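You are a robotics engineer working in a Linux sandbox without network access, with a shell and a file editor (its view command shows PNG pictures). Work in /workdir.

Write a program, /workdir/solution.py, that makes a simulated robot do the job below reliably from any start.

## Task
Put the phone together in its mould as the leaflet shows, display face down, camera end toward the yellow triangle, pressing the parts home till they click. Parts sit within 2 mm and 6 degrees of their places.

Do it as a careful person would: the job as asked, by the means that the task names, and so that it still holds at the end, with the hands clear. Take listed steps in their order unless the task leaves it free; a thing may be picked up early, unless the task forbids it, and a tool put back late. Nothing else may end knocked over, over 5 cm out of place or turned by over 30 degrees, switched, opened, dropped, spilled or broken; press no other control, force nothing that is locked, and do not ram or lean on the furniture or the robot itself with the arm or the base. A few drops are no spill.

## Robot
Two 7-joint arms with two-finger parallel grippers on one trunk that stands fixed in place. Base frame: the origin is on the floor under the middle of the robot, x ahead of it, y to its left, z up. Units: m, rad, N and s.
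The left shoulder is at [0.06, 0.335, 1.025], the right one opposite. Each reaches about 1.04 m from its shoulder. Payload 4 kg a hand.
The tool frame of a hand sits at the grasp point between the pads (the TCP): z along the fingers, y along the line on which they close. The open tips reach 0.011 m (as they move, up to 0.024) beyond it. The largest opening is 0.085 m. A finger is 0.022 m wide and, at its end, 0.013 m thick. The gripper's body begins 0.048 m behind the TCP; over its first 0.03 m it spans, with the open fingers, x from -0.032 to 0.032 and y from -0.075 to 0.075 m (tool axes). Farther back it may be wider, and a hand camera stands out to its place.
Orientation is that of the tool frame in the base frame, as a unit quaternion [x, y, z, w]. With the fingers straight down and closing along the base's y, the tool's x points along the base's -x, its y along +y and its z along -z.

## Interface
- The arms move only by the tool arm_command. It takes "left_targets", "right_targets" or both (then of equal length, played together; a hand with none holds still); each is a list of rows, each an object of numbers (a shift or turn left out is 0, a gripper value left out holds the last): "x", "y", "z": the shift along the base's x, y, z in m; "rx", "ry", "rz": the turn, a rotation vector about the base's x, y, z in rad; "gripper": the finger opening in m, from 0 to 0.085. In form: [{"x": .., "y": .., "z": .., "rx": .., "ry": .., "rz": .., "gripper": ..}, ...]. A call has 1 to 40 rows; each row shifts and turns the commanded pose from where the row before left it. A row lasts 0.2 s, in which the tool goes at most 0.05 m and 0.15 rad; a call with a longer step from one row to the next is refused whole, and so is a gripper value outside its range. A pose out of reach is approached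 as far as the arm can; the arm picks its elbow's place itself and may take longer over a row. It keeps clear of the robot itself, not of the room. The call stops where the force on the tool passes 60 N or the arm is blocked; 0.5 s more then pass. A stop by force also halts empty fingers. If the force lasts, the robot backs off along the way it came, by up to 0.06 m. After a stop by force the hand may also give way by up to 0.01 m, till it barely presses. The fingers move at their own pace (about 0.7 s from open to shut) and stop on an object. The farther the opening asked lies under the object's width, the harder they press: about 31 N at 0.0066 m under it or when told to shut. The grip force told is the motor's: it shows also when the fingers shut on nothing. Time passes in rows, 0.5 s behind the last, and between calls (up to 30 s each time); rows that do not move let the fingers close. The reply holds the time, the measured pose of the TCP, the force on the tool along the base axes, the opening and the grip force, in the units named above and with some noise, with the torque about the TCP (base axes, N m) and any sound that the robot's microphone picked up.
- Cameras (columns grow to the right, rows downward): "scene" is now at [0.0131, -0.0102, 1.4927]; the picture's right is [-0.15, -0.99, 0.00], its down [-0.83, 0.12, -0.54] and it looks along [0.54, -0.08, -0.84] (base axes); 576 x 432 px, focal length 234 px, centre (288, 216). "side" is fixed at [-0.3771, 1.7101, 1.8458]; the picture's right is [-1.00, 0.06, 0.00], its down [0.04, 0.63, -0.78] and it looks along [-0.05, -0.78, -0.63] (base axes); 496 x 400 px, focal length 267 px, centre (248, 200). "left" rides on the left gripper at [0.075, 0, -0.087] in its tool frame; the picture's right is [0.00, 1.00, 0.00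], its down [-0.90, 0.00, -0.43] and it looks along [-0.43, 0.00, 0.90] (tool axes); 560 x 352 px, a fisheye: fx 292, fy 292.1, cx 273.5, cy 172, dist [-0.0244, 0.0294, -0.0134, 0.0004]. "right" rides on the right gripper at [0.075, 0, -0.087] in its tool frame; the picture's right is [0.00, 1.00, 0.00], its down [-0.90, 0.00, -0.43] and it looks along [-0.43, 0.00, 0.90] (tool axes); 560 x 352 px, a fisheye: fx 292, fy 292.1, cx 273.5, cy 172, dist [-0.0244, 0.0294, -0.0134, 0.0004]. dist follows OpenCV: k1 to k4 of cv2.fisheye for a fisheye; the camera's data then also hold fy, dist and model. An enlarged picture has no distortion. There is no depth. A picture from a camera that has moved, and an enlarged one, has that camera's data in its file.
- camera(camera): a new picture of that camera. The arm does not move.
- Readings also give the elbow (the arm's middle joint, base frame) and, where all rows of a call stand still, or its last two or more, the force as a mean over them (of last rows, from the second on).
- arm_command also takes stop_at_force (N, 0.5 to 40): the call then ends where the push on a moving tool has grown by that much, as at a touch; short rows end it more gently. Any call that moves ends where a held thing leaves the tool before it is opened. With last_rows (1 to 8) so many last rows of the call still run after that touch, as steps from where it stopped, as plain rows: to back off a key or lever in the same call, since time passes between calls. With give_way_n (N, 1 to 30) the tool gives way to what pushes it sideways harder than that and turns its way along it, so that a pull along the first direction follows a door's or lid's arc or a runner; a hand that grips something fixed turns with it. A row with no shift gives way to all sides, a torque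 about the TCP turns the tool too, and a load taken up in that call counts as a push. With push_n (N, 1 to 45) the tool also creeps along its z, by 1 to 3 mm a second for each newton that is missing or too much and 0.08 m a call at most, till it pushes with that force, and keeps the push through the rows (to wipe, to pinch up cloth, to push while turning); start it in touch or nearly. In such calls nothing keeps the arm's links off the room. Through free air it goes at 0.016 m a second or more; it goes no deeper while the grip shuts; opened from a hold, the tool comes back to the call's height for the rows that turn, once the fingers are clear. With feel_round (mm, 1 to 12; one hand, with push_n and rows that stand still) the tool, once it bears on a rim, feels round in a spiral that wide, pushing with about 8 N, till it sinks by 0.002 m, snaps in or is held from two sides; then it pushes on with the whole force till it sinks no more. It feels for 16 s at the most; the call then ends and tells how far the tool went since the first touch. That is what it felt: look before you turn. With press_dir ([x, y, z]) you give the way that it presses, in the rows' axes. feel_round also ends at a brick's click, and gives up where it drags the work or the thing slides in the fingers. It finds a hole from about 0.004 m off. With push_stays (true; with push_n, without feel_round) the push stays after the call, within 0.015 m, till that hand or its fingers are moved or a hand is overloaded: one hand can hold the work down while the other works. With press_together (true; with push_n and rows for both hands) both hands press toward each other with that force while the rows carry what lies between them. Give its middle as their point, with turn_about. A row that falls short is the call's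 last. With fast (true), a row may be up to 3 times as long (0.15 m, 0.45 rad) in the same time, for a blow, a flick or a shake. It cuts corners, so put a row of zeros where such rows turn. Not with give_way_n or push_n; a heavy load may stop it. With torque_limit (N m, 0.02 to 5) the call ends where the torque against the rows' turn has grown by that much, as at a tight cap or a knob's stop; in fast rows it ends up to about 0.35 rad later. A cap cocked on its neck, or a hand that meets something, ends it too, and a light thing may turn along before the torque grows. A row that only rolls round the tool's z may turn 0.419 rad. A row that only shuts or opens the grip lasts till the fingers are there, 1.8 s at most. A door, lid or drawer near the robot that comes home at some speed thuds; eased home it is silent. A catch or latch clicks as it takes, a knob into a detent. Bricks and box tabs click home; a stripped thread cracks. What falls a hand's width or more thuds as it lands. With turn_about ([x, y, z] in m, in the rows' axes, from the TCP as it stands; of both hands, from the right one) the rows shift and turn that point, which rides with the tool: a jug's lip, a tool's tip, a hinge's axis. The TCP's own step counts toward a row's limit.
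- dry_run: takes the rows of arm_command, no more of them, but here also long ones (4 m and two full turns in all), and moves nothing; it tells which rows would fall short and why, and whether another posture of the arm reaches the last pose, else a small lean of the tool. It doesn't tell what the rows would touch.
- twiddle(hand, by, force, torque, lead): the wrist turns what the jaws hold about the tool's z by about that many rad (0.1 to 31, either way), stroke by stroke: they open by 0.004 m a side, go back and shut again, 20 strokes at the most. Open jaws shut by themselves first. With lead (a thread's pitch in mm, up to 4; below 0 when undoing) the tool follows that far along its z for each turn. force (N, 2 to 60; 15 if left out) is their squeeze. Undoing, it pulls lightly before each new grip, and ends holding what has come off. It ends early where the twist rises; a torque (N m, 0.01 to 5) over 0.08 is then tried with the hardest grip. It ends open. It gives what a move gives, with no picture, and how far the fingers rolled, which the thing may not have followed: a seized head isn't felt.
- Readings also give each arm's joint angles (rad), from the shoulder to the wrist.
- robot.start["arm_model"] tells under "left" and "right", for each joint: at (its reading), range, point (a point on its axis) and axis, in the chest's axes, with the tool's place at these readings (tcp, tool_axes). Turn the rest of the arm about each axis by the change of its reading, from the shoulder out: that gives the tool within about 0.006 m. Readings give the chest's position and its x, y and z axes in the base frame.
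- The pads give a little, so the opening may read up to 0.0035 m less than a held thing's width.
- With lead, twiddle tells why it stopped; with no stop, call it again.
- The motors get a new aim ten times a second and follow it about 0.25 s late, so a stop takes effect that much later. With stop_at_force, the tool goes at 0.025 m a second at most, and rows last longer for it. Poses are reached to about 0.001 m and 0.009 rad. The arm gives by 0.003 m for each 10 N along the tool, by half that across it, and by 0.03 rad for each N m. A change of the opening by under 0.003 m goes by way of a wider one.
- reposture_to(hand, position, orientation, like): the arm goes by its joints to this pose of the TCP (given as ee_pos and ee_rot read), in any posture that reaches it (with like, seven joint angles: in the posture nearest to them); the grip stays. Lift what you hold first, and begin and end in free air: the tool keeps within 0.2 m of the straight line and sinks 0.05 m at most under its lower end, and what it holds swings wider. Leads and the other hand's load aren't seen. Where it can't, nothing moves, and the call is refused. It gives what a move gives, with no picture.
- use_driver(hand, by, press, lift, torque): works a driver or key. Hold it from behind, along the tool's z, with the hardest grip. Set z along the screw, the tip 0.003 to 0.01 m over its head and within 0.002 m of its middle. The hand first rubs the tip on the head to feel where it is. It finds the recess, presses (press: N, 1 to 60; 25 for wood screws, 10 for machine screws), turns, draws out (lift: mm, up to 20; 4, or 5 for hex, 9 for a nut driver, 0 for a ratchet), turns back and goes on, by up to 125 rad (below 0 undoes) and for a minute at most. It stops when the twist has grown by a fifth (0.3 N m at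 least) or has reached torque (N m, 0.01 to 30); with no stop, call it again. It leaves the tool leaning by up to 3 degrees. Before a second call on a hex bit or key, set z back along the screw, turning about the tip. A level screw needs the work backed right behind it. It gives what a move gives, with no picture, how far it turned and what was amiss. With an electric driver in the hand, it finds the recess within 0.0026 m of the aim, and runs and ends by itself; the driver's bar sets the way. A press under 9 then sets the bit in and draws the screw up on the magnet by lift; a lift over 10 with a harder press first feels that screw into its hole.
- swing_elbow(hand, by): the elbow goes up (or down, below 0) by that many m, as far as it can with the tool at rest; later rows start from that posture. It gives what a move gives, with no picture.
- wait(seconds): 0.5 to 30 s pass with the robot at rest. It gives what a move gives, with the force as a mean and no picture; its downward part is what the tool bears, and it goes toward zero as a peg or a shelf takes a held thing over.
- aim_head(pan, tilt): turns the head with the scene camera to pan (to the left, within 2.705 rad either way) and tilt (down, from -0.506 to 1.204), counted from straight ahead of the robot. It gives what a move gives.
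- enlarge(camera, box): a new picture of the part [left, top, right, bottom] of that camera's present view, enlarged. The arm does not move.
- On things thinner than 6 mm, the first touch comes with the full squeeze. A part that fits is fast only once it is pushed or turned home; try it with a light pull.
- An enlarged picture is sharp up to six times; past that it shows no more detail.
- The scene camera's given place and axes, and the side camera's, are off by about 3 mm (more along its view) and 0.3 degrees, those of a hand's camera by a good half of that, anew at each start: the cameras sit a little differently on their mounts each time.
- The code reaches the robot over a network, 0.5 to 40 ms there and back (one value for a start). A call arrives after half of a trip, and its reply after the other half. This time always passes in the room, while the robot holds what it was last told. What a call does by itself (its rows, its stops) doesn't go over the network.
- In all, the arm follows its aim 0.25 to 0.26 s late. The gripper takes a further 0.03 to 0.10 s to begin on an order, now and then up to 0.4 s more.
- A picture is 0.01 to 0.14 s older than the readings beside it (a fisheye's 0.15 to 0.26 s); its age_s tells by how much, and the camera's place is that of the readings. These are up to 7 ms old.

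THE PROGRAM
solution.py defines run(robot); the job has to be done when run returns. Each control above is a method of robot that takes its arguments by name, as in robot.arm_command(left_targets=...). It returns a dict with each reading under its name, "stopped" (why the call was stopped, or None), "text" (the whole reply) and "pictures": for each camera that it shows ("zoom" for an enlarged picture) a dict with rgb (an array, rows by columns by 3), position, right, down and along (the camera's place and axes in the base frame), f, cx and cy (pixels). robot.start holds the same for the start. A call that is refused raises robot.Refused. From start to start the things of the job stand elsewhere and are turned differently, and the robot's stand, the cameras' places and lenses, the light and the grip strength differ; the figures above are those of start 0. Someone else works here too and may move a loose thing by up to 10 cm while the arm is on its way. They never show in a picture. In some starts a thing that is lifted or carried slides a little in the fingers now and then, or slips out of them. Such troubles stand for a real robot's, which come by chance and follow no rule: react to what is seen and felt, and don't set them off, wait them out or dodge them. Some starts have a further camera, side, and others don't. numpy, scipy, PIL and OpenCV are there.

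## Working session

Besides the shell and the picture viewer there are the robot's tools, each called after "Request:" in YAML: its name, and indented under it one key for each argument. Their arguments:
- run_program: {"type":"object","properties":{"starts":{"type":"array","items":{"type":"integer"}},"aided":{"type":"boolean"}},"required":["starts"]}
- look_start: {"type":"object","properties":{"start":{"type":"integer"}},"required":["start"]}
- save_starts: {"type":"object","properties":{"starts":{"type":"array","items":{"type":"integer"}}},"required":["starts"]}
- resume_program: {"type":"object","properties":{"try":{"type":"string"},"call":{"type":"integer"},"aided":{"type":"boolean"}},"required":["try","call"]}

Start 0 reads:
time_s: 0.0
left_ee_pos: [0.5191, 0.1606, 0.9939]
left_ee_rot: [0.0, 1.0, 0.0, 0.0]
left_ft_force: [0.0, 1.1, -0.8]
left_torque: [0.0, 0.02, 0.0]
left_grip_width: 0.0853
left_finger_force: 0.0
left_joint angles: [0.051, 0.52, -0.492, 1.401, 0.248, 1.281, 2.585]
left_elbow: [0.2668, 0.3265, 1.3912]
right_ee_pos: [0.5377, -0.3372, 0.9936]
right_ee_rot: [0.0, 1.0, 0.0, 0.001]
right_ft_force: [-0.7, 0.5, -0.1]
right_torque: [0.0, 0.01, 0.02]
right_grip_width: 0.0852
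right_finger_force: 0.0
right_joint angles: [0.564, 0.562, 0.96, 1.482, -0.466, 1.339, -2.71]
right_elbow: [0.2587, -0.2127, 1.3775]
chest position: [0.0, 0.0001, 1.0249]
chest axes: [[1.0, -0.0002, 0.0], [0.0002, 1.0, 0.0], [0.0, 0.0, 1.0]]
head pan, tilt: [-0.147, 0.998]
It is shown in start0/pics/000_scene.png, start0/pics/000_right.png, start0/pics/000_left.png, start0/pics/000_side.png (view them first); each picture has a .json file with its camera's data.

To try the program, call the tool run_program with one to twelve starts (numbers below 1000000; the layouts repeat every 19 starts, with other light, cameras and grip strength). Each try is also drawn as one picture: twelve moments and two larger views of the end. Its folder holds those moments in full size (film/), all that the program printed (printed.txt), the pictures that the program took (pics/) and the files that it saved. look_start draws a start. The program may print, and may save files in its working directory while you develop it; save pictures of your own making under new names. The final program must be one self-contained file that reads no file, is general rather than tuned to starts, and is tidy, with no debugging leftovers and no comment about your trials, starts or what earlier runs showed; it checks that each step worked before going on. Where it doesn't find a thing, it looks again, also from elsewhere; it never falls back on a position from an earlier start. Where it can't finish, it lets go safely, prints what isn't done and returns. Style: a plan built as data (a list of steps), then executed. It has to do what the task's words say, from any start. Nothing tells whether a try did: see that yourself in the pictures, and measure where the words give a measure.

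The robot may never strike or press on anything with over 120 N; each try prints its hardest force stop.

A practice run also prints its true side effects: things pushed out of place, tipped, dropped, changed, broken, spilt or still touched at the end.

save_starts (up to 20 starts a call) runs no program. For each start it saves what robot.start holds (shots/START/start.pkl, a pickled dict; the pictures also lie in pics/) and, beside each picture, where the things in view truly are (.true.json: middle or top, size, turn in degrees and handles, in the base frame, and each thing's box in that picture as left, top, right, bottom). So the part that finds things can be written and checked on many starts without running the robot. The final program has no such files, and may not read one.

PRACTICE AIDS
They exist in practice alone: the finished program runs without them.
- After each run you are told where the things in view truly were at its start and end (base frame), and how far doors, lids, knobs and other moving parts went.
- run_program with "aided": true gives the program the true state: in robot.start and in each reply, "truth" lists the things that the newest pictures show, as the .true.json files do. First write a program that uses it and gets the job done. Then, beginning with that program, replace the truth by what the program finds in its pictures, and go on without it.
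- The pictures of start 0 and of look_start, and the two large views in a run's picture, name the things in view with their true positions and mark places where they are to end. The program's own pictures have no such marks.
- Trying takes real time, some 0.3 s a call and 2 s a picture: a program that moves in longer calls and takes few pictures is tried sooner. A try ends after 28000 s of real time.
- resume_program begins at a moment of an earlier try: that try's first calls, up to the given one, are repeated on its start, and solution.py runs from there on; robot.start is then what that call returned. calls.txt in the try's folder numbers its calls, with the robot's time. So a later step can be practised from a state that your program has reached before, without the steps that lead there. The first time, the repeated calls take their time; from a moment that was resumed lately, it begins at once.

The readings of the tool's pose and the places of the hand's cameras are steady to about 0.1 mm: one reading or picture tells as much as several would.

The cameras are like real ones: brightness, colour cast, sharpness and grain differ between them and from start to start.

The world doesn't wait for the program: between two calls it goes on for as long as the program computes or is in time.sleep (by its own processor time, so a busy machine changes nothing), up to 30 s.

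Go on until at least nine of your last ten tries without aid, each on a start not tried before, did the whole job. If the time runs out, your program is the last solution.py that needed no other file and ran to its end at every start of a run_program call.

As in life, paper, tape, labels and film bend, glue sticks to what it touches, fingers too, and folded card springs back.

```bash
cd /workdir; ls -laR . | head -100; nproc; free -g; python3 -c "import numpy, scipy, cv2, PIL; print(numpy.__version__, scipy.__version__, cv2.__version__, PIL.__version__)"; python3 --version
```

```text
.:
total 16
drwxr-xr-x  4 agent agent 4096 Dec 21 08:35 .
drwxr-xr-x 22 root  root  4096 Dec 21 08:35 ..
drwxr-xr-x  2 agent agent 4096 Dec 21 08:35 pics
drwxr-xr-x  3 agent agent 4096 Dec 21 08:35 start0

./pics:
total 8
drwxr-xr-x 2 agent agent 4096 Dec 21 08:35 .
drwxr-xr-x 4 agent agent 4096 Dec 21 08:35 ..

./start0:
total 12
drwxr-xr-x 3 agent agent 4096 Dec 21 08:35 .
drwxr-xr-x 4 agent agent 4096 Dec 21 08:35 ..
drwxr-xr-x 2 agent agent 4096 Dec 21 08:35 pics

./start0/pics:
total 1200
drwxr-xr-x 2 agent agent   4096 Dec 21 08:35 .
drwxr-xr-x 3 agent agent   4096 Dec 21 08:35 ..
-rw-r--r-- 1 agent agent    268 Jan  1  1970 000_left.json
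-rw-r--r-- 1 agent agent 298613 Jan  1  1970 000_left.png
-rw-r--r-- 1 agent agent    273 Jan  1  1970 000_right.json
-rw-r--r-- 1 agent agent 288119 Jan  1  1970 000_right.png
-rw-r--r-- 1 agent agent    199 Jan  1  1970 000_scene.json
-rw-r--r-- 1 agent agent 342104 Jan  1  1970 000_scene.png
-rw-r--r-- 1 agent agent    197 Jan  1  1970 000_side.json
-rw-r--r-- 1 agent agent 268076 Jan  1  1970 000_side.png
2
               total        used        free      shared  buff/cache   available
Mem:               3           0           3           0           0           3
Swap:              0           0           0
2.3.5 1.16.1 4.12.0 12.3.0
Python 3.13.15
```

View /workdir/start0/pics/000_scene.png

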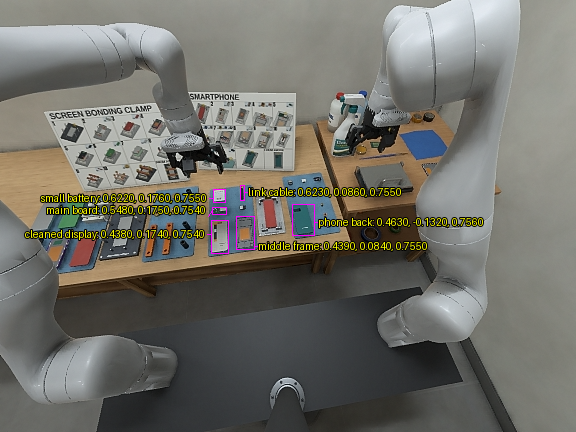

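View /workdir/start0/pics/000_right.png

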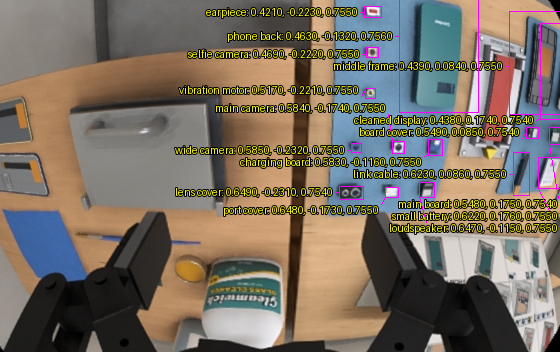

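View /workdir/start0/pics/000_left.png

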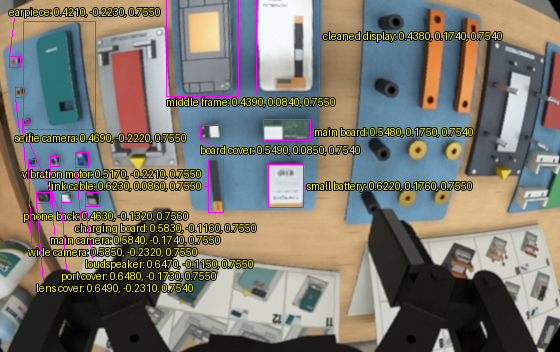

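View /workdir/start0/pics/000_side.png

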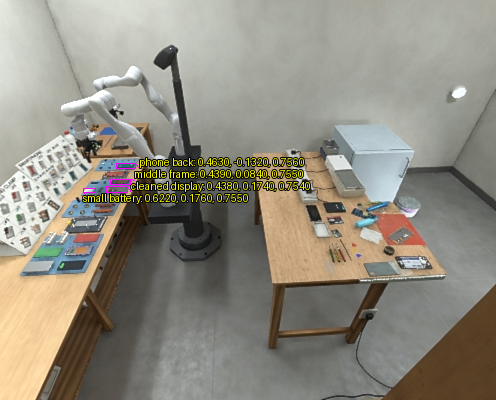

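Request:
save_starts:
  starts: [0,1,2,3,4,5,6,7,8,9,10,11,12,13,14,15,16,17,18]

```text
shots/0: start.pkl, pics/000_scene.true.json, pics/000_right.true.json, pics/000_left.true.json, pics/000_side.true.json
shots/1: start.pkl, pics/000_scene.true.json, pics/000_right.true.json, pics/000_left.true.json, pics/000_side.true.json
shots/2: start.pkl, pics/000_scene.true.json, pics/000_right.true.json, pics/000_left.true.json, pics/000_side.true.json
shots/3: start.pkl, pics/000_scene.true.json, pics/000_right.true.json, pics/000_left.true.json, pics/000_side.true.json
shots/4: start.pkl, pics/000_scene.true.json, pics/000_right.true.json, pics/000_left.true.json, pics/000_side.true.json
shots/5: start.pkl, pics/000_scene.true.json, pics/000_right.true.json, pics/000_left.true.json, pics/000_side.true.json
shots/6: start.pkl, pics/000_scene.true.json, pics/000_right.true.json, pics/000_left.true.json, pics/000_side.true.json
shots/7: start.pkl, pics/000_scene.true.json, pics/000_right.true.json, pics/000_left.true.json, pics/000_side.true.json
shots/8: start.pkl, pics/000_scene.true.json, pics/000_right.true.json, pics/000_left.true.json, pics/000_side.true.json
shots/9: start.pkl, pics/000_scene.true.json, pics/000_right.true.json, pics/000_left.true.json, pics/000_side.true.json
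shots/10: start.pkl, pics/000_scene.true.json, pics/000_right.true.json, pics/000_left.true.json, pics/000_side.true.json
shots/11: start.pkl, pics/000_scene.true.json, pics/000_right.true.json, pics/000_left.true.json, pics/000_side.true.json
shots/12: start.pkl, pics/000_scene.true.json, pics/000_right.true.json, pics/000_left.true.json, pics/000_side.true.json
shots/13: start.pkl, pics/000_scene.true.json, pics/000_right.true.json, pics/000_left.true.json, pics/000_side.true.json
shots/14: start.pkl, pics/000_scene.true.json, pics/000_right.true.json, pics/000_left.true.json, pics/000_side.true.json
shots/15: start.pkl, pics/000_scene.true.json, pics/000_right.true.json, pics/000_left.true.json, pics/000_side.true.json
shots/16: start.pkl, pics/000_scene.true.json, pics/000_right.true.json, pics/000_left.true.json, pics/000_side.true.json
shots/17: start.pkl, pics/000_scene.true.json, pics/000_right.true.json, pics/000_left.true.json, pics/000_side.true.json
shots/18: start.pkl, pics/000_scene.true.json, pics/000_right.true.json, pics/000_left.true.json, pics/000_side.true.json
```

```bash
cd /workdir; cat start0/pics/*.json; echo; ls -R shots | head -40
```

```text
{"position": [0.4452, 0.16, 1.0812], "right": [0.0011, 1.0, 0.0015], "down": [0.903, -0.0015, 0.4297], "along": [0.4297, 0.0009, -0.903], "f": 292.0, "cx": 273.5, "cy": 172.0, "fy": 292.1, "dist": [-0.0244, 0.0294, -0.0134, 0.0004], "model": "fisheye", "age_s": 0.191}{"position": [0.4619, -0.3375, 1.0812], "right": [0.0001, 1.0, 0.0014], "down": [0.9027, -0.0007, 0.4303], "along": [0.4303, 0.0012, -0.9027], "f": 292.0, "cx": 273.5, "cy": 172.0, "fy": 292.1, "dist": [-0.0244, 0.0294, -0.0134, 0.0004], "model": "fisheye", "age_s": 0.194}{"position": [0.0131, -0.0102, 1.4927], "right": [-0.147, -0.9891, 0.0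], "down": [-0.8312, 0.1235, -0.5421], "along": [0.5362, -0.0797, -0.8403], "f": 233.9, "cx": 288.0, "cy": 216.0, "age_s": 0.044}{"position": [-0.3771, 1.7101, 1.8458], "right": [-0.9983, 0.0591, 0.0], "down": [0.037, 0.6252, -0.7796], "along": [-0.046, -0.7783, -0.6263], "f": 267.4, "cx": 248.0, "cy": 200.0, "age_s": 0.043}
shots:
0
1
10
11
12
13
14
15
16
17
18
2
3
4
5
6
7
8
9

shots/0:
pics
start.pkl

shots/0/pics:
000_left.json
000_left.png
000_left.true.json
000_right.json
000_right.png
000_right.true.json
000_scene.json
000_scene.png
000_scene.true.json
000_side.json
000_side.png
000_side.true.json

shots/1:
```

```bash
cd /workdir; cat shots/0/pics/000_right.true.json; echo; echo; cat shots/0/pics/000_scene.true.json; echo; python3 -c "
import pickle
s=pickle.load(open('shots/0/start.pkl','rb'))
for k,v in s.items():
    if k=='pictures':
        for c,p in v.items(): print(c,{kk:(vv.shape if hasattr(vv,'shape') and vv.ndim>1 else vv) for kk,vv in p.items()})
    else: print(k,repr(v))
"
```

```text
{"time_s": 0.0, "things": [{"name": "cleaned display", "centre": [0.438, 0.174, 0.754], "size": [0.06, 0.128, 0.002], "yaw": -89.0, "tilt": 0, "foot_top_z": [0.753, 0.755], "box": [540, 23, 594, 119]}, {"name": "earpiece", "centre": [0.421, -0.223, 0.755], "size": [0.015, 0.01, 0.004], "yaw": -89.0, "tilt": 0, "foot_top_z": [0.753, 0.757], "box": [364, 6, 381, 17]}, {"name": "selfie camera", "centre": [0.469, -0.222, 0.755], "size": [0.01, 0.01, 0.005], "yaw": -89.0, "tilt": 0, "foot_top_z": [0.753, 0.758], "box": [366, 47, 378, 57]}, {"name": "vibration motor", "centre": [0.517, -0.221, 0.755], "size": [0.009, 0.009, 0.004], "yaw": -89.0, "tilt": 0, "foot_top_z": [0.753, 0.757], "box": [365, 88, 375, 98]}, {"name": "middle frame", "centre": [0.439, 0.084, 0.755], "size":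 [0.06, 0.128, 0.003], "yaw": -89.0, "tilt": 0, "foot_top_z": [0.753, 0.756], "box": [509, 11, 573, 114]}, {"name": "main board", "centre": [0.548, 0.175, 0.754], "size": [0.054, 0.025, 0.002], "yaw": -89.0, "tilt": 0, "foot_top_z": [0.753, 0.755], "box": [549, 127, 568, 144]}, {"name": "board cover", "centre": [0.549, 0.085, 0.754], "size": [0.023, 0.016, 0.003], "yaw": -89.0, "tilt": 0, "foot_top_z": [0.753, 0.756], "box": [526, 127, 538, 138]}, {"name": "small battery", "centre": [0.622, 0.176, 0.755], "size": [0.044, 0.06, 0.005], "yaw": -89.0, "tilt": 0, "foot_top_z": [0.753, 0.757], "box": [538, 157, 560, 188]}, {"name": "link cable", "centre": [0.623, 0.086, 0.755], "size": [0.011, 0.075, 0.003], "yaw": -89.0, "tilt": 0, "foot_top_z": [0.753, 0.756], "box": [513, 152, 529, 195]}, {"name": "phone back", "centre": [0.463, -0.132, 0.756], "size": [0.06, 0.128, 0.007], "yaw": -89.0, "tilt": 0, "foot_top_z": [0.753, 0.76], "box": [399, -4, 478, 112]}, {"name": "charging board", "centre": [0.583, -0.116, 0.755], "size": [0.017, 0.022, 0.004], "yaw": -89.0, "tilt": 0, "foot_top_z": [0.753, 0.757], "box": [428, 139, 442, 155]}, {"name": "main camera", "centre": [0.584, -0.174, 0.755], "size": [0.013, 0.013, 0.005], "yaw": -89.0, "tilt": 0, "foot_top_z": [0.753, 0.758], "box": [392, 141, 404, 153]}, {"name": "wide camera", "centre": [0.585, -0.232, 0.755], "size": [0.01, 0.01, 0.004], "yaw": -89.0, "tilt": 0, "foot_top_z": [0.753, 0.757], "box": [351, 143, 361, 152]}, {"name": "loudspeaker", "centre": [0.647, -0.115, 0.755], "size": [0.018, 0.022, 0.005], "yaw": -89.0, "tilt": 0, "foot_top_z": [0.753, 0.758], "box": [419, 182, 434, 197]}, {"name": "port cover", "centre": [0.648, -0.173, 0.755], "size": [0.016, 0.013, 0.004], "yaw": -89.0, "tilt": 0, "foot_top_z": [0.753, 0.757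], "box": [385, 187, 398, 197]}, {"name": "lens cover", "centre": [0.649, -0.231, 0.754], "size": [0.031, 0.018, 0.003], "yaw": -89.0, "tilt": 0, "foot_top_z": [0.753, 0.756], "box": [339, 186, 363, 199]}]}

{"time_s": 0.0, "things": [{"name": "cleaned display", "centre": [0.438, 0.174, 0.754], "size": [0.06, 0.128, 0.002], "yaw": -89.0, "tilt": 0, "foot_top_z": [0.753, 0.755], "box": [211, 220, 228, 253]}, {"name": "earpiece", "centre": [0.421, -0.223, 0.755], "size": [0.015, 0.01, 0.004], "yaw": -89.0, "tilt": 0, "foot_top_z": [0.753, 0.757]}, {"name": "selfie camera", "centre": [0.469, -0.222, 0.755], "size": [0.01, 0.01, 0.005], "yaw": -89.0, "tilt": 0, "foot_top_z": [0.753, 0.758]}, {"name": "vibration motor", "centre": [0.517, -0.221, 0.755], "size": [0.009, 0.009, 0.004], "yaw": -89.0, "tilt": 0, "foot_top_z": [0.753, 0.757]}, {"name": "middle frame", "centre": [0.439, 0.084, 0.755], "size": [0.06, 0.128, 0.003], "yaw": -89.0, "tilt": 0, "foot_top_z": [0.753, 0.756], "box": [236, 216, 254, 249]}, {"name": "main board", "centre": [0.548, 0.175, 0.754], "size": [0.054, 0.025, 0.002], "yaw": -89.0, "tilt": 0, "foot_top_z": [0.753, 0.755], "box": [212, 207, 226, 214]}, {"name": "board cover", "centre": [0.549, 0.085, 0.754], "size": [0.023, 0.016, 0.003], "yaw": -89.0, "tilt": 0, "foot_top_z": [0.753, 0.756]}, {"name": "small battery", "centre": [0.622, 0.176, 0.755], "size": [0.044, 0.06, 0.005], "yaw": -89.0, "tilt": 0, "foot_top_z": [0.753, 0.757], "box": [213, 189, 225, 202]}, {"name": "link cable", "centre": [0.623, 0.086, 0.755], "size": [0.011, 0.075, 0.003], "yaw": -89.0, "tilt": 0, "foot_top_z": [0.753, 0.756], "box": [240, 185, 244, 200]}, {"name": "phone back", "centre": [0.463, -0.132, 0.756], "size": [0.06, 0.128, 0.007], "yaw": -89.0, "tilt": 0, "foot_top_z":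 [0.753, 0.76], "box": [292, 204, 314, 235]}, {"name": "charging board", "centre": [0.583, -0.116, 0.755], "size": [0.017, 0.022, 0.004], "yaw": -89.0, "tilt": 0, "foot_top_z": [0.753, 0.757]}, {"name": "main camera", "centre": [0.584, -0.174, 0.755], "size": [0.013, 0.013, 0.005], "yaw": -89.0, "tilt": 0, "foot_top_z": [0.753, 0.758]}, {"name": "wide camera", "centre": [0.585, -0.232, 0.755], "size": [0.01, 0.01, 0.004], "yaw": -89.0, "tilt": 0, "foot_top_z": [0.753, 0.757]}, {"name": "loudspeaker", "centre": [0.647, -0.115, 0.755], "size": [0.018, 0.022, 0.005], "yaw": -89.0, "tilt": 0, "foot_top_z": [0.753, 0.758]}, {"name": "port cover", "centre": [0.648, -0.173, 0.755], "size": [0.016, 0.013, 0.004], "yaw": -89.0, "tilt": 0, "foot_top_z": [0.753, 0.757]}, {"name": "lens cover", "centre": [0.649, -0.231, 0.754], "size": [0.031, 0.018, 0.003], "yaw": -89.0, "tilt": 0, "foot_top_z": [0.753, 0.756]}]}
stopped None
text 'time_s: 0.0\nleft_ee_pos: [0.5191, 0.1606, 0.9939]\nleft_ee_rot: [0.0, 1.0, 0.0, 0.0]\nleft_ft_force: [0.0, 1.1, -0.8]\nleft_torque: [0.0, 0.02, 0.0]\nleft_grip_width: 0.0853\nleft_finger_force: 0.0\nleft_joint angles: [0.051, 0.52, -0.492, 1.401, 0.248, 1.281, 2.585]\nleft_elbow: [0.2668, 0.3265, 1.3912]\nright_ee_pos: [0.5377, -0.3372, 0.9936]\nright_ee_rot: [0.0, 1.0, 0.0, 0.001]\nright_ft_force: [-0.7, 0.5, -0.1]\nright_torque: [0.0, 0.01, 0.02]\nright_grip_width: 0.0852\nright_finger_force: 0.0\nright_joint angles: [0.564, 0.562, 0.96, 1.482, -0.466, 1.339, -2.71]\nright_elbow: [0.2587, -0.2127, 1.3775]\nchest position: [0.0, 0.0001, 1.0249]\nchest axes: [[1.0, -0.0002, 0.0], [0.0002, 1.0, 0.0], [0.0, 0.0, 1.0]]\nhead pan, tilt: [-0.147, 0.998]'
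time_s 0.0
left_ee_pos [0.5191, 0.1606, 0.9939]
left_ee_rot [0.0, 1.0, 0.0, 0.0]
left_ft_force [0.0, 1.1, -0.8]
left_torque [0.0, 0.02, 0.0]
left_grip_width 0.0853
left_finger_force 0.0
left_joint angles [0.051, 0.52, -0.492, 1.401, 0.248, 1.281, 2.585]
left_elbow [0.2668, 0.3265, 1.3912]
right_ee_pos [0.5377, -0.3372, 0.9936]
right_ee_rot [0.0, 1.0, 0.0, 0.001]
right_ft_force [-0.7, 0.5, -0.1]
right_torque [0.0, 0.01, 0.02]
right_grip_width 0.0852
right_finger_force 0.0
right_joint angles [0.564, 0.562, 0.96, 1.482, -0.466, 1.339, -2.71]
right_elbow [0.2587, -0.2127, 1.3775]
chest position [0.0, 0.0001, 1.0249]
chest axes [[1.0, -0.0002, 0.0], [0.0002, 1.0, 0.0], [0.0, 0.0, 1.0]]
head pan, tilt [-0.147, 0.998]
scene {'position': array([ 0.0131, -0.0102,  1.4927]), 'right': array([-0.147 , -0.9891,  0.    ]), 'down': array([-0.8312,  0.1235, -0.5421]), 'along': array([ 0.5362, -0.0797, -0.8403]), 'f': 233.9, 'cx': 288.0, 'cy': 216.0, 'age_s': 0.044, 'rgb': (432, 576, 3)}
right {'position': array([ 0.4619, -0.3375,  1.0812]), 'right': array([1.0e-04, 1.0e+00, 1.4e-03]), 'down': array([ 9.027e-01, -7.000e-04,  4.303e-01]), 'along': array([ 0.4303,  0.0012, -0.9027]), 'f': 292.0, 'cx': 273.5, 'cy': 172.0, 'fy': 292.1, 'dist': array([-0.0244,  0.0294, -0.0134,  0.0004]), 'model': 'fisheye', 'age_s': 0.194, 'rgb': (352, 560, 3)}
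left {'position': array([0.4452, 0.16  , 1.0812]), 'right': array([0.0011, 1.    , 0.0015]), 'down': array([ 0.903 , -0.0015,  0.4297]), 'along': array([ 4.297e-01,  9.000e-04, -9.030e-01]), 'f': 292.0, 'cx': 273.5, 'cy': 172.0, 'fy': 292.1, 'dist': array([-0.0244,  0.0294, -0.0134,  0.0004]), 'model': 'fisheye', 'age_s': 0.191, 'rgb': (352, 560, 3)}
side {'position': array([-0.3771,  1.7101,  1.8458]), 'right': array([-0.9983,  0.0591,  0.    ]), 'down': array([ 0.037 ,  0.6252, -0.7796]), 'along': array([-0.046 , -0.7783, -0.6263]), 'f': 267.4, 'cx': 248.0, 'cy': 200.0, 'age_s': 0.043, 'rgb': (400, 496, 3)}
arm_model {'left': {'at': [0.05027, 0.51993, -0.49183, 1.40115, 0.24731, 1.28177, 2.58448], 'range': [[-3.05433, 3.05433], [-2.19911, 2.19911], [-3.05433, 3.05433], [0.03491, 2.53073], [-3.05433, 3.05433], [-2.04204, 2.04204], [-3.05433, 3.05433]], 'point': [[0.06, 0.33, -0.1284], [0.0603, 0.3354, 0.0], [0.165, 0.3365, 0.1826], [0.2665, 0.3257, 0.3667], [0.4331, 0.2146, 0.3088], [0.5192, 0.1607, 0.2786], [0.5191, 0.1606, 0.1111]], 'axis': [[0.0, 0.0, -1.0], [0.0503, 0.9987, 0.0], [0.4962, -0.025, 0.8679], [0.4537, 0.8597, -0.2346], [0.8135, -0.507, -0.285], [0.5289, 0.8487, 0.0], [0.0001, 0.0, -1.0]], 'slides': [False, False, False, False, False, False, False], 'tcp': [0.5191, 0.1606, -0.0309], 'tool_axes': [[-1.0, 0.0003, -0.0001], [0.0003, 1.0, 0.0], [0.0001, 0.0, -1.0]]}, 'right': {'at': [0.56304, 0.56182, 0.96045, 1.48213, -0.4653, 1.33849, -2.70962], 'range': [[-3.05433, 3.05433], [-2.19911, 2.19911], [-3.05433, 3.05433], [0.03491, 2.53073], [-3.05433, 3.05433], [-2.04204, 2.04204], [-3.05433, 3.05433]], 'point': [[0.06, -0.33, -0.1284], [0.0629, -0.3345, 0.0], [0.1611, -0.2801, 0.178], [0.2576, -0.2148, 0.3533], [0.4437, -0.2943, 0.3027], [0.5374, -0.3373, 0.2784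], [0.5377, -0.3371, 0.111]], 'axis': [[0.0, 0.0, 1.0], [-0.5337, 0.8457, 0.0], [-0.4506, -0.2844, -0.8462], [0.2805, 0.8548, -0.4366], [-0.8841, 0.4072, 0.2292], [0.4184, 0.9083, 0.0002], [-0.0009, 0.0002, 1.0]], 'slides': [False, False, False, False, False, False, False], 'tcp': [0.5378, -0.3372, -0.0311], 'tool_axes': [[-1.0, -0.0002, -0.0009], [-0.0002, 1.0, -0.0002], [0.0009, -0.0002, -1.0]]}}
```

Request:
look_start:
  start: 1

```text
time_s: 0.0
left_ee_pos: [0.4304, 0.162, 1.0866]
left_ee_rot: [0.0, 1.0, 0.0, 0.0]
left_ft_force: [0.6, 0.1, -0.4]
left_torque: [-0.02, 0.03, 0.02]
left_grip_width: 0.085
left_finger_force: 0.0
left_joint angles: [-0.066, 0.291, -0.67, 1.45, 0.182, 1.463, 2.539]
left_elbow: [0.1786, 0.3472, 1.4273]
right_ee_pos: [0.4923, -0.231, 0.9895]
right_ee_rot: [0.001, 1.0, 0.0, 0.001]
right_ft_force: [0.8, 1.1, 0.4]
right_torque: [0.01, -0.02, -0.02]
right_grip_width: 0.0853
right_finger_force: 0.1
right_joint angles: [-0.417, 0.574, -1.037, 1.564, 0.508, 1.297, 2.45]
right_elbow: [0.2621, -0.43, 1.3822]
chest position: [0.0001, -0.0001, 1.0247]
chest axes: [[1.0, -0.0002, 0.0], [0.0002, 1.0, 0.0], [0.0, 0.0, 1.0]]
head pan, tilt: [0.098, 0.935]
pictures: runs/002_start1/pics/000_scene.png, runs/002_start1/pics/000_right.png, runs/002_start1/pics/000_left.png, runs/002_start1/pics/000_side.png
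```

```bash
cd /workdir; mkdir -p tmp; cat > tmp/overview.py <<'E'
import pickle, json, numpy as np, cv2
ims=[]
for i in range(19):
    s=pickle.load(open(f'shots/{i}/start.pkl','rb'))
    th={}
    for c in s['pictures']:
        for t in json.load(open(f'shots/{i}/pics/000_{c}.true.json'))['things']: th[t['name']]=t
    print(i, list(s['pictures']), 'L',s['left_ee_pos'],'R',s['right_ee_pos'], s['head pan, tilt'], s['chest position'], 'scene',s['pictures']['scene']['position'], s['pictures']['scene']['f'], s['pictures']['left']['f'], s['pictures']['left']['rgb'].shape)
    for n,t in th.items(): print('    ',n,t['centre'],t['size'],t['yaw'],t['foot_top_z'], {k:v for k,v in t.items() if k not in('name','centre','size','yaw','tilt','foot_top_z','box')})
    ims.append(s['pictures']['scene']['rgb'])
print([i.shape for i in ims])
for k in range(0,19,6):
    sub=ims[k:k+6]
    while len(sub)<6: sub.append(np.zeros_like(ims[0]))
    m=np.vstack([np.hstack(sub[:3]),np.hstack(sub[3:])])
    cv2.imwrite(f'tmp/ov{k}.png',m[:,:,::-1])
E
python3 tmp/overview.py > tmp/ov.txt; head -90 tmp/ov.txt; grep -v '^ ' tmp/ov.txt
```

```text
0 ['scene', 'right', 'left', 'side'] L [0.5191, 0.1606, 0.9939] R [0.5377, -0.3372, 0.9936] [-0.147, 0.998] [0.0, 0.0001, 1.0249] scene [ 0.0131 -0.0102  1.4927] 233.9 292.0 (352, 560, 3)
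     cleaned display [0.438, 0.174, 0.754] [0.06, 0.128, 0.002] -89.0 [0.753, 0.755] {}
     earpiece [0.421, -0.223, 0.755] [0.015, 0.01, 0.004] -89.0 [0.753, 0.757] {}
     selfie camera [0.469, -0.222, 0.755] [0.01, 0.01, 0.005] -89.0 [0.753, 0.758] {}
     vibration motor [0.517, -0.221, 0.755] [0.009, 0.009, 0.004] -89.0 [0.753, 0.757] {}
     middle frame [0.439, 0.084, 0.755] [0.06, 0.128, 0.003] -89.0 [0.753, 0.756] {}
     main board [0.548, 0.175, 0.754] [0.054, 0.025, 0.002] -89.0 [0.753, 0.755] {}
     board cover [0.549, 0.085, 0.754] [0.023, 0.016, 0.003] -89.0 [0.753, 0.756] {}
     small battery [0.622, 0.176, 0.755] [0.044, 0.06, 0.005] -89.0 [0.753, 0.757] {}
     link cable [0.623, 0.086, 0.755] [0.011, 0.075, 0.003] -89.0 [0.753, 0.756] {}
     phone back [0.463, -0.132, 0.756] [0.06, 0.128, 0.007] -89.0 [0.753, 0.76] {}
     charging board [0.583, -0.116, 0.755] [0.017, 0.022, 0.004] -89.0 [0.753, 0.757] {}
     main camera [0.584, -0.174, 0.755] [0.013, 0.013, 0.005] -89.0 [0.753, 0.758] {}
     wide camera [0.585, -0.232, 0.755] [0.01, 0.01, 0.004] -89.0 [0.753, 0.757] {}
     loudspeaker [0.647, -0.115, 0.755] [0.018, 0.022, 0.005] -89.0 [0.753, 0.758] {}
     port cover [0.648, -0.173, 0.755] [0.016, 0.013, 0.004] -89.0 [0.753, 0.757] {}
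     lens cover [0.649, -0.231, 0.754] [0.031, 0.018, 0.003] -89.0 [0.753, 0.756] {}
1 ['scene', 'right', 'left', 'side'] L [0.4304, 0.162, 1.0866] R [0.4923, -0.231, 0.9895] [0.098, 0.935] [0.0001, -0.0001, 1.0247] scene [0.0173 0.0071 1.4972] 234.6 292.0 (352, 560, 3)
     cleaned display [0.519, 0.181, 0.754] [0.06, 0.128, 0.002] -93.0 [0.753, 0.755] {}
     earpiece [0.47, -0.229, 0.755] [0.015, 0.01, 0.004] -84.0 [0.753, 0.757] {}
     selfie camera [0.518, -0.224, 0.755] [0.01, 0.01, 0.005] -84.0 [0.753, 0.758] {}
     vibration motor [0.566, -0.219, 0.755] [0.009, 0.009, 0.004] -84.0 [0.753, 0.757] {}
     middle frame [0.514, 0.092, 0.755] [0.06, 0.128, 0.003] -93.0 [0.753, 0.756] {}
     main board [0.629, 0.175, 0.754] [0.054, 0.025, 0.002] -93.0 [0.753, 0.755] {}
     board cover [0.623, 0.085, 0.754] [0.023, 0.016, 0.003] -93.0 [0.753, 0.756] {}
     small battery [0.703, 0.171, 0.755] [0.044, 0.06, 0.005] -93.0 [0.753, 0.757] {}
     link cable [0.697, 0.081, 0.755] [0.011, 0.075, 0.003] -93.0 [0.753, 0.756] {}
     phone back [0.505, -0.135, 0.756] [0.06, 0.128, 0.007] -84.0 [0.753, 0.76] {}
     charging board [0.622, -0.109, 0.755] [0.017, 0.022, 0.004] -84.0 [0.753, 0.757] {}
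     main camera [0.629, -0.167, 0.755] [0.013, 0.013, 0.005] -84.0 [0.753, 0.758] {}
     wide camera [0.635, -0.224, 0.755] [0.01, 0.01, 0.004] -84.0 [0.753, 0.757] {}
     loudspeaker [0.686, -0.102, 0.755] [0.018, 0.022, 0.005] -84.0 [0.753, 0.758] {}
     port cover [0.692, -0.16, 0.755] [0.016, 0.013, 0.004] -84.0 [0.753, 0.757] {}
     lens cover [0.698, -0.218, 0.754] [0.031, 0.018, 0.003] -84.0 [0.753, 0.756] {}
2 ['scene', 'right', 'left', 'side'] L [0.4403, 0.1332, 1.0708] R [0.4475, -0.3084, 1.0548] [-0.073, 0.782] [0.0001, -0.0001, 1.0246] scene [ 0.0252 -0.0059  1.5091] 261.0 292.0 (352, 560, 3)
     cleaned display [0.508, 0.195, 0.754] [0.06, 0.128, 0.002] -87.0 [0.753, 0.755] {}
     earpiece [0.473, -0.221, 0.755] [0.015, 0.01, 0.004] -93.0 [0.753, 0.757] {}
     selfie camera [0.521, -0.223, 0.755] [0.01, 0.01, 0.005] -93.0 [0.753, 0.758] {}
     middle frame [0.512, 0.105, 0.755] [0.06, 0.128, 0.003] -87.0 [0.753, 0.756] {}
     main board [0.618, 0.2, 0.754] [0.054, 0.025, 0.002] -87.0 [0.753, 0.755] {}
     board cover [0.622, 0.11, 0.754] [0.023, 0.016, 0.003] -87.0 [0.753, 0.756] {}
     small battery [0.692, 0.203, 0.755] [0.044, 0.06, 0.005] -87.0 [0.753, 0.757] {}
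     link cable [0.696, 0.113, 0.755] [0.011, 0.075, 0.003] -87.0 [0.753, 0.756] {}
     phone back [0.521, -0.133, 0.756] [0.06, 0.128, 0.007] -93.0 [0.753, 0.76] {}
     charging board [0.641, -0.125, 0.755] [0.017, 0.022, 0.004] -93.0 [0.753, 0.757] {}
     main camera [0.639, -0.183, 0.755] [0.013, 0.013, 0.005] -93.0 [0.753, 0.758] {}
     port cover [0.702, -0.186, 0.755] [0.016, 0.013, 0.004] -93.0 [0.753, 0.757] {}
     lens cover [0.7, -0.244, 0.754] [0.031, 0.018, 0.003] -93.0 [0.753, 0.756] {}
     spacer sleeve [0.541, 0.29, 0.762] [0.018, 0.018, 0.035] -90.0 [0.745, 0.78] {}
     large parts board [0.588, 0.153, 0.748] [0.172, 0.3, 0.016] -87.0 [0.74, 0.756] {}
3 ['scene', 'right', 'left', 'side'] L [0.5317, 0.1122, 0.9973] R [0.4635, -0.2842, 1.027] [0.016, 1.0] [-0.0001, 0.0, 1.0249] scene [1.3700e-02 1.1000e-03 1.4926e+00] 215.4 292.0 (352, 560, 3)
     cleaned display [0.425, 0.136, 0.754] [0.06, 0.128, 0.002] -91.0 [0.753, 0.755] {}
     earpiece [0.43, -0.262, 0.755] [0.015, 0.01, 0.004] -90.0 [0.753, 0.757] {}
     selfie camera [0.478, -0.262, 0.755] [0.01, 0.01, 0.005] -90.0 [0.753, 0.758] {}
     vibration motor [0.526, -0.262, 0.755] [0.009, 0.009, 0.004] -90.0 [0.753, 0.757] {}
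     middle frame [0.424, 0.046, 0.755] [0.06, 0.128, 0.003] -91.0 [0.753, 0.756] {}
     main board [0.535, 0.135, 0.754] [0.054, 0.025, 0.002] -91.0 [0.753, 0.755] {}
     board cover [0.534, 0.045, 0.754] [0.023, 0.016, 0.003] -91.0 [0.753, 0.756] {}
     small battery [0.609, 0.134, 0.755] [0.044, 0.06, 0.005] -91.0 [0.753, 0.757] {}
     link cable [0.608, 0.044, 0.755] [0.011, 0.075, 0.003] -91.0 [0.753, 0.756] {}
     phone back [0.473, -0.172, 0.756] [0.06, 0.128, 0.007] -90.0 [0.753, 0.76] {}
     charging board [0.593, -0.159, 0.755] [0.017, 0.022, 0.004] -90.0 [0.753, 0.757] {}
     main camera [0.594, -0.217, 0.755] [0.013, 0.013, 0.005] -90.0 [0.753, 0.758] {}
     wide camera [0.594, -0.275, 0.755] [0.01, 0.01, 0.004] -90.0 [0.753, 0.757] {}
     loudspeaker [0.657, -0.159, 0.755] [0.018, 0.022, 0.005] -90.0 [0.753, 0.758] {}
     port cover [0.658, -0.217, 0.755] [0.016, 0.013, 0.004] -90.0 [0.753, 0.757] {}
     lens cover [0.658, -0.275, 0.754] [0.031, 0.018, 0.003] -90.0 [0.753, 0.756] {}
4 ['scene', 'right', 'left', 'side'] L [0.5429, 0.0265, 1.0715] R [0.5367, -0.4459, 0.9915] [-0.185, 0.969] [-0.0, -0.0001, 1.0248] scene [ 0.0144 -0.0132  1.4948] 267.3 292.0 (352, 560, 3)
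     cleaned display [0.445, 0.078, 0.754] [0.06, 0.128, 0.002] -94.0 [0.753, 0.755] {}
     earpiece [0.437, -0.322, 0.755] [0.015, 0.01, 0.004] -82.0 [0.753, 0.757] {}
     selfie camera [0.484, -0.315, 0.755] [0.01, 0.01, 0.005] -82.0 [0.753, 0.758] {}
     vibration motor [0.532, -0.308, 0.755] [0.009, 0.009, 0.004] -82.0 [0.753, 0.757] {}
     middle frame [0.439, -0.011, 0.755] [0.06, 0.128, 0.003] -94.0 [0.753, 0.756] {}
     main board [0.555, 0.071, 0.754] [0.054, 0.025, 0.002] -94.0 [0.753, 0.755] {}
     board cover [0.549, -0.018, 0.754] [0.023, 0.016, 0.003] -94.0 [0.753, 0.756] {}
     small battery [0.629, 0.067, 0.755] [0.044, 0.06, 0.005] -94.0 [0.753, 0.757] {}
     link cable [0.623, -0.023, 0.755] [0.011, 0.075, 0.003] -94.0 [0.753, 0.756] {}
     phone back [0.467, -0.226, 0.756] [0.06, 0.128, 0.007] -82.0 [0.753, 0.76] {}
     charging board [0.584, -0.196, 0.755] [0.017, 0.022, 0.004] -82.0 [0.753, 0.757] {}
     main camera [0.593, -0.254, 0.755] [0.013, 0.013, 0.005] -82.0 [0.753, 0.758] {}
     wide camera [0.601, -0.311, 0.755] [0.01, 0.01, 0.004] -82.0 [0.753, 0.757] {}
     loudspeaker [0.648, -0.187, 0.755] [0.018, 0.022, 0.005] -82.0 [0.753, 0.758] {}
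     port cover [0.656, -0.245, 0.755] [0.016, 0.013, 0.004] -82.0 [0.753, 0.757] {}
     lens cover [0.664, -0.302, 0.754] [0.031, 0.018, 0.003] -82.0 [0.753, 0.756] {}
5 ['scene', 'right', 'left', 'side'] L [0.4459, 0.1115, 1.0655] R [0.4986, -0.3269, 1.0076] [0.024, 0.949] [-0.0001, -0.0, 1.0249] scene [0.0167 0.0018 1.4962] 293.2 292.0 (352, 560, 3)
     cleaned display [0.495, 0.145, 0.754] [0.06, 0.128, 0.002] -95.0 [0.753, 0.755] {}
     earpiece [0.437, -0.269, 0.755] [0.015, 0.01, 0.004] -93.0 [0.753, 0.757] {}
     selfie camera [0.485, -0.271, 0.755] [0.01, 0.01, 0.005] -93.0 [0.753, 0.758] {}
     vibration motor [0.533, -0.274, 0.755] [0.009, 0.009, 0.004] -93.0 [0.753, 0.757] {}
     middle frame [0.486, 0.056, 0.755] [0.06, 0.128, 0.003] -95.0 [0.753, 0.756] {}
0 ['scene', 'right', 'left', 'side'] L [0.5191, 0.1606, 0.9939] R [0.5377, -0.3372, 0.9936] [-0.147, 0.998] [0.0, 0.0001, 1.0249] scene [ 0.0131 -0.0102  1.4927] 233.9 292.0 (352, 560, 3)
1 ['scene', 'right', 'left', 'side'] L [0.4304, 0.162, 1.0866] R [0.4923, -0.231, 0.9895] [0.098, 0.935] [0.0001, -0.0001, 1.0247] scene [0.0173 0.0071 1.4972] 234.6 292.0 (352, 560, 3)
2 ['scene', 'right', 'left', 'side'] L [0.4403, 0.1332, 1.0708] R [0.4475, -0.3084, 1.0548] [-0.073, 0.782] [0.0001, -0.0001, 1.0246] scene [ 0.0252 -0.0059  1.5091] 261.0 292.0 (352, 560, 3)
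3 ['scene', 'right', 'left', 'side'] L [0.5317, 0.1122, 0.9973] R [0.4635, -0.2842, 1.027] [0.016, 1.0] [-0.0001, 0.0, 1.0249] scene [1.3700e-02 1.1000e-03 1.4926e+00] 215.4 292.0 (352, 560, 3)
4 ['scene', 'right', 'left', 'side'] L [0.5429, 0.0265, 1.0715] R [0.5367, -0.4459, 0.9915] [-0.185, 0.969] [-0.0, -0.0001, 1.0248] scene [ 0.0144 -0.0132  1.4948] 267.3 292.0 (352, 560, 3)
5 ['scene', 'right', 'left', 'side'] L [0.4459, 0.1115, 1.0655] R [0.4986, -0.3269, 1.0076] [0.024, 0.949] [-0.0001, -0.0, 1.0249] scene [0.0167 0.0018 1.4962] 293.2 292.0 (352, 560, 3)
6 ['scene', 'right', 'left', 'side'] L [0.494, 0.2262, 1.0264] R [0.5224, -0.1489, 0.9935] [0.339, 0.991] [-0.0001, 0.0001, 1.0249] scene [0.0102 0.0233 1.4931] 290.6 292.0 (352, 560, 3)
7 ['scene', 'right', 'left', 'side'] L [0.4881, 0.2383, 1.0306] R [0.4402, -0.1333, 1.0413] [0.058, 0.993] [-0.0001, -0.0, 1.025] scene [0.014 0.004 1.493] 279.7 292.0 (352, 560, 3)
8 ['scene', 'right', 'left', 'side'] L [0.5112, 0.1845, 1.0358] R [0.476, -0.2626, 1.0765] [0.061, 0.993] [0.0, 0.0, 1.0247] scene [0.0139 0.0043 1.4931] 231.2 292.0 (352, 560, 3)
9 ['scene', 'right', 'left', 'side'] L [0.5254, 0.1388, 1.0339] R [0.4677, -0.2773, 1.0063] [0.024, 0.927] [0.0001, 0.0001, 1.0248] scene [0.018  0.0018 1.4978] 215.7 292.0 (352, 560, 3)
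10 ['scene', 'right', 'left', 'side'] L [0.5137, 0.1775, 1.0028] R [0.4988, -0.2172, 1.0454] [0.291, 0.819] [-0.0002, -0.0001, 1.0248] scene [0.0204 0.0228 1.5061] 258.5 292.0 (352, 560, 3)
11 ['scene', 'right', 'left', 'side'] L [0.5169, 0.1677, 1.0143] R [0.4786, -0.2578, 1.0374] [0.051, 0.969] [-0.0, 0.0001, 1.0249] scene [0.0156 0.0037 1.4945] 240.5 292.0 (352, 560, 3)
12 ['scene', 'right', 'left', 'side'] L [0.5261, 0.1361, 1.021] R [0.5009, -0.4071, 1.0744] [-0.042, 0.887] [0.0001, -0.0, 1.0248] scene [ 0.0202 -0.0032  1.5009] 230.8 292.0 (352, 560, 3)
13 ['scene', 'right', 'left', 'side'] L [0.5321, 0.1091, 0.993] R [0.4578, -0.2931, 1.0568] [0.147, 0.89] [0.0001, -0.0, 1.0248] scene [0.0192 0.0111 1.5006] 235.2 292.0 (352, 560, 3)
14 ['scene', 'right', 'left', 'side'] L [0.4154, 0.197, 1.0835] R [0.4306, -0.161, 1.058] [0.138, 0.963] [0.0001, -0.0003, 1.0247] scene [0.0152 0.0098 1.4952] 293.1 292.0 (352, 560, 3)
15 ['scene', 'right', 'left', 'side'] L [0.4565, 0.055, 1.0192] R [0.4521, -0.3019, 1.0266] [-0.063, 0.902] [0.0001, -0.0001, 1.0249] scene [ 0.0193 -0.0047  1.4996] 256.0 292.0 (352, 560, 3)
16 ['scene', 'right', 'left', 'side'] L [0.5072, 0.1948, 0.9819] R [0.4686, -0.2755, 1.0572] [0.051, 0.918] [-0.0001, 0.0001, 1.0249] scene [0.0184 0.0038 1.4984] 258.3 292.0 (352, 560, 3)
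17 ['scene', 'right', 'left', 'side'] L [0.5085, 0.1914, 1.02] R [0.445, -0.1154, 1.0732] [0.014, 1.201] [0.0001, -0.0001, 1.0249] scene [-1.00e-04  8.00e-04  1.48e+00] 241.9 292.0 (352, 560, 3)
18 ['scene', 'right', 'left', 'side'] L [0.426, 0.1734, 1.0808] R [0.5271, -0.2339, 0.9962] [0.059, 0.99] [0.0, 0.0001, 1.0248] scene [0.0142 0.0042 1.4933] 243.1 292.0 (352, 560, 3)
[(432, 576, 3), (432, 576, 3), (432, 576, 3), (432, 576, 3), (432, 576, 3), (432, 576, 3), (432, 576, 3), (432, 576, 3), (432, 576, 3), (432, 576, 3), (432, 576, 3), (432, 576, 3), (432, 576, 3), (432, 576, 3), (432, 576, 3), (432, 576, 3), (432, 576, 3), (432, 576, 3), (432, 576, 3)]
```

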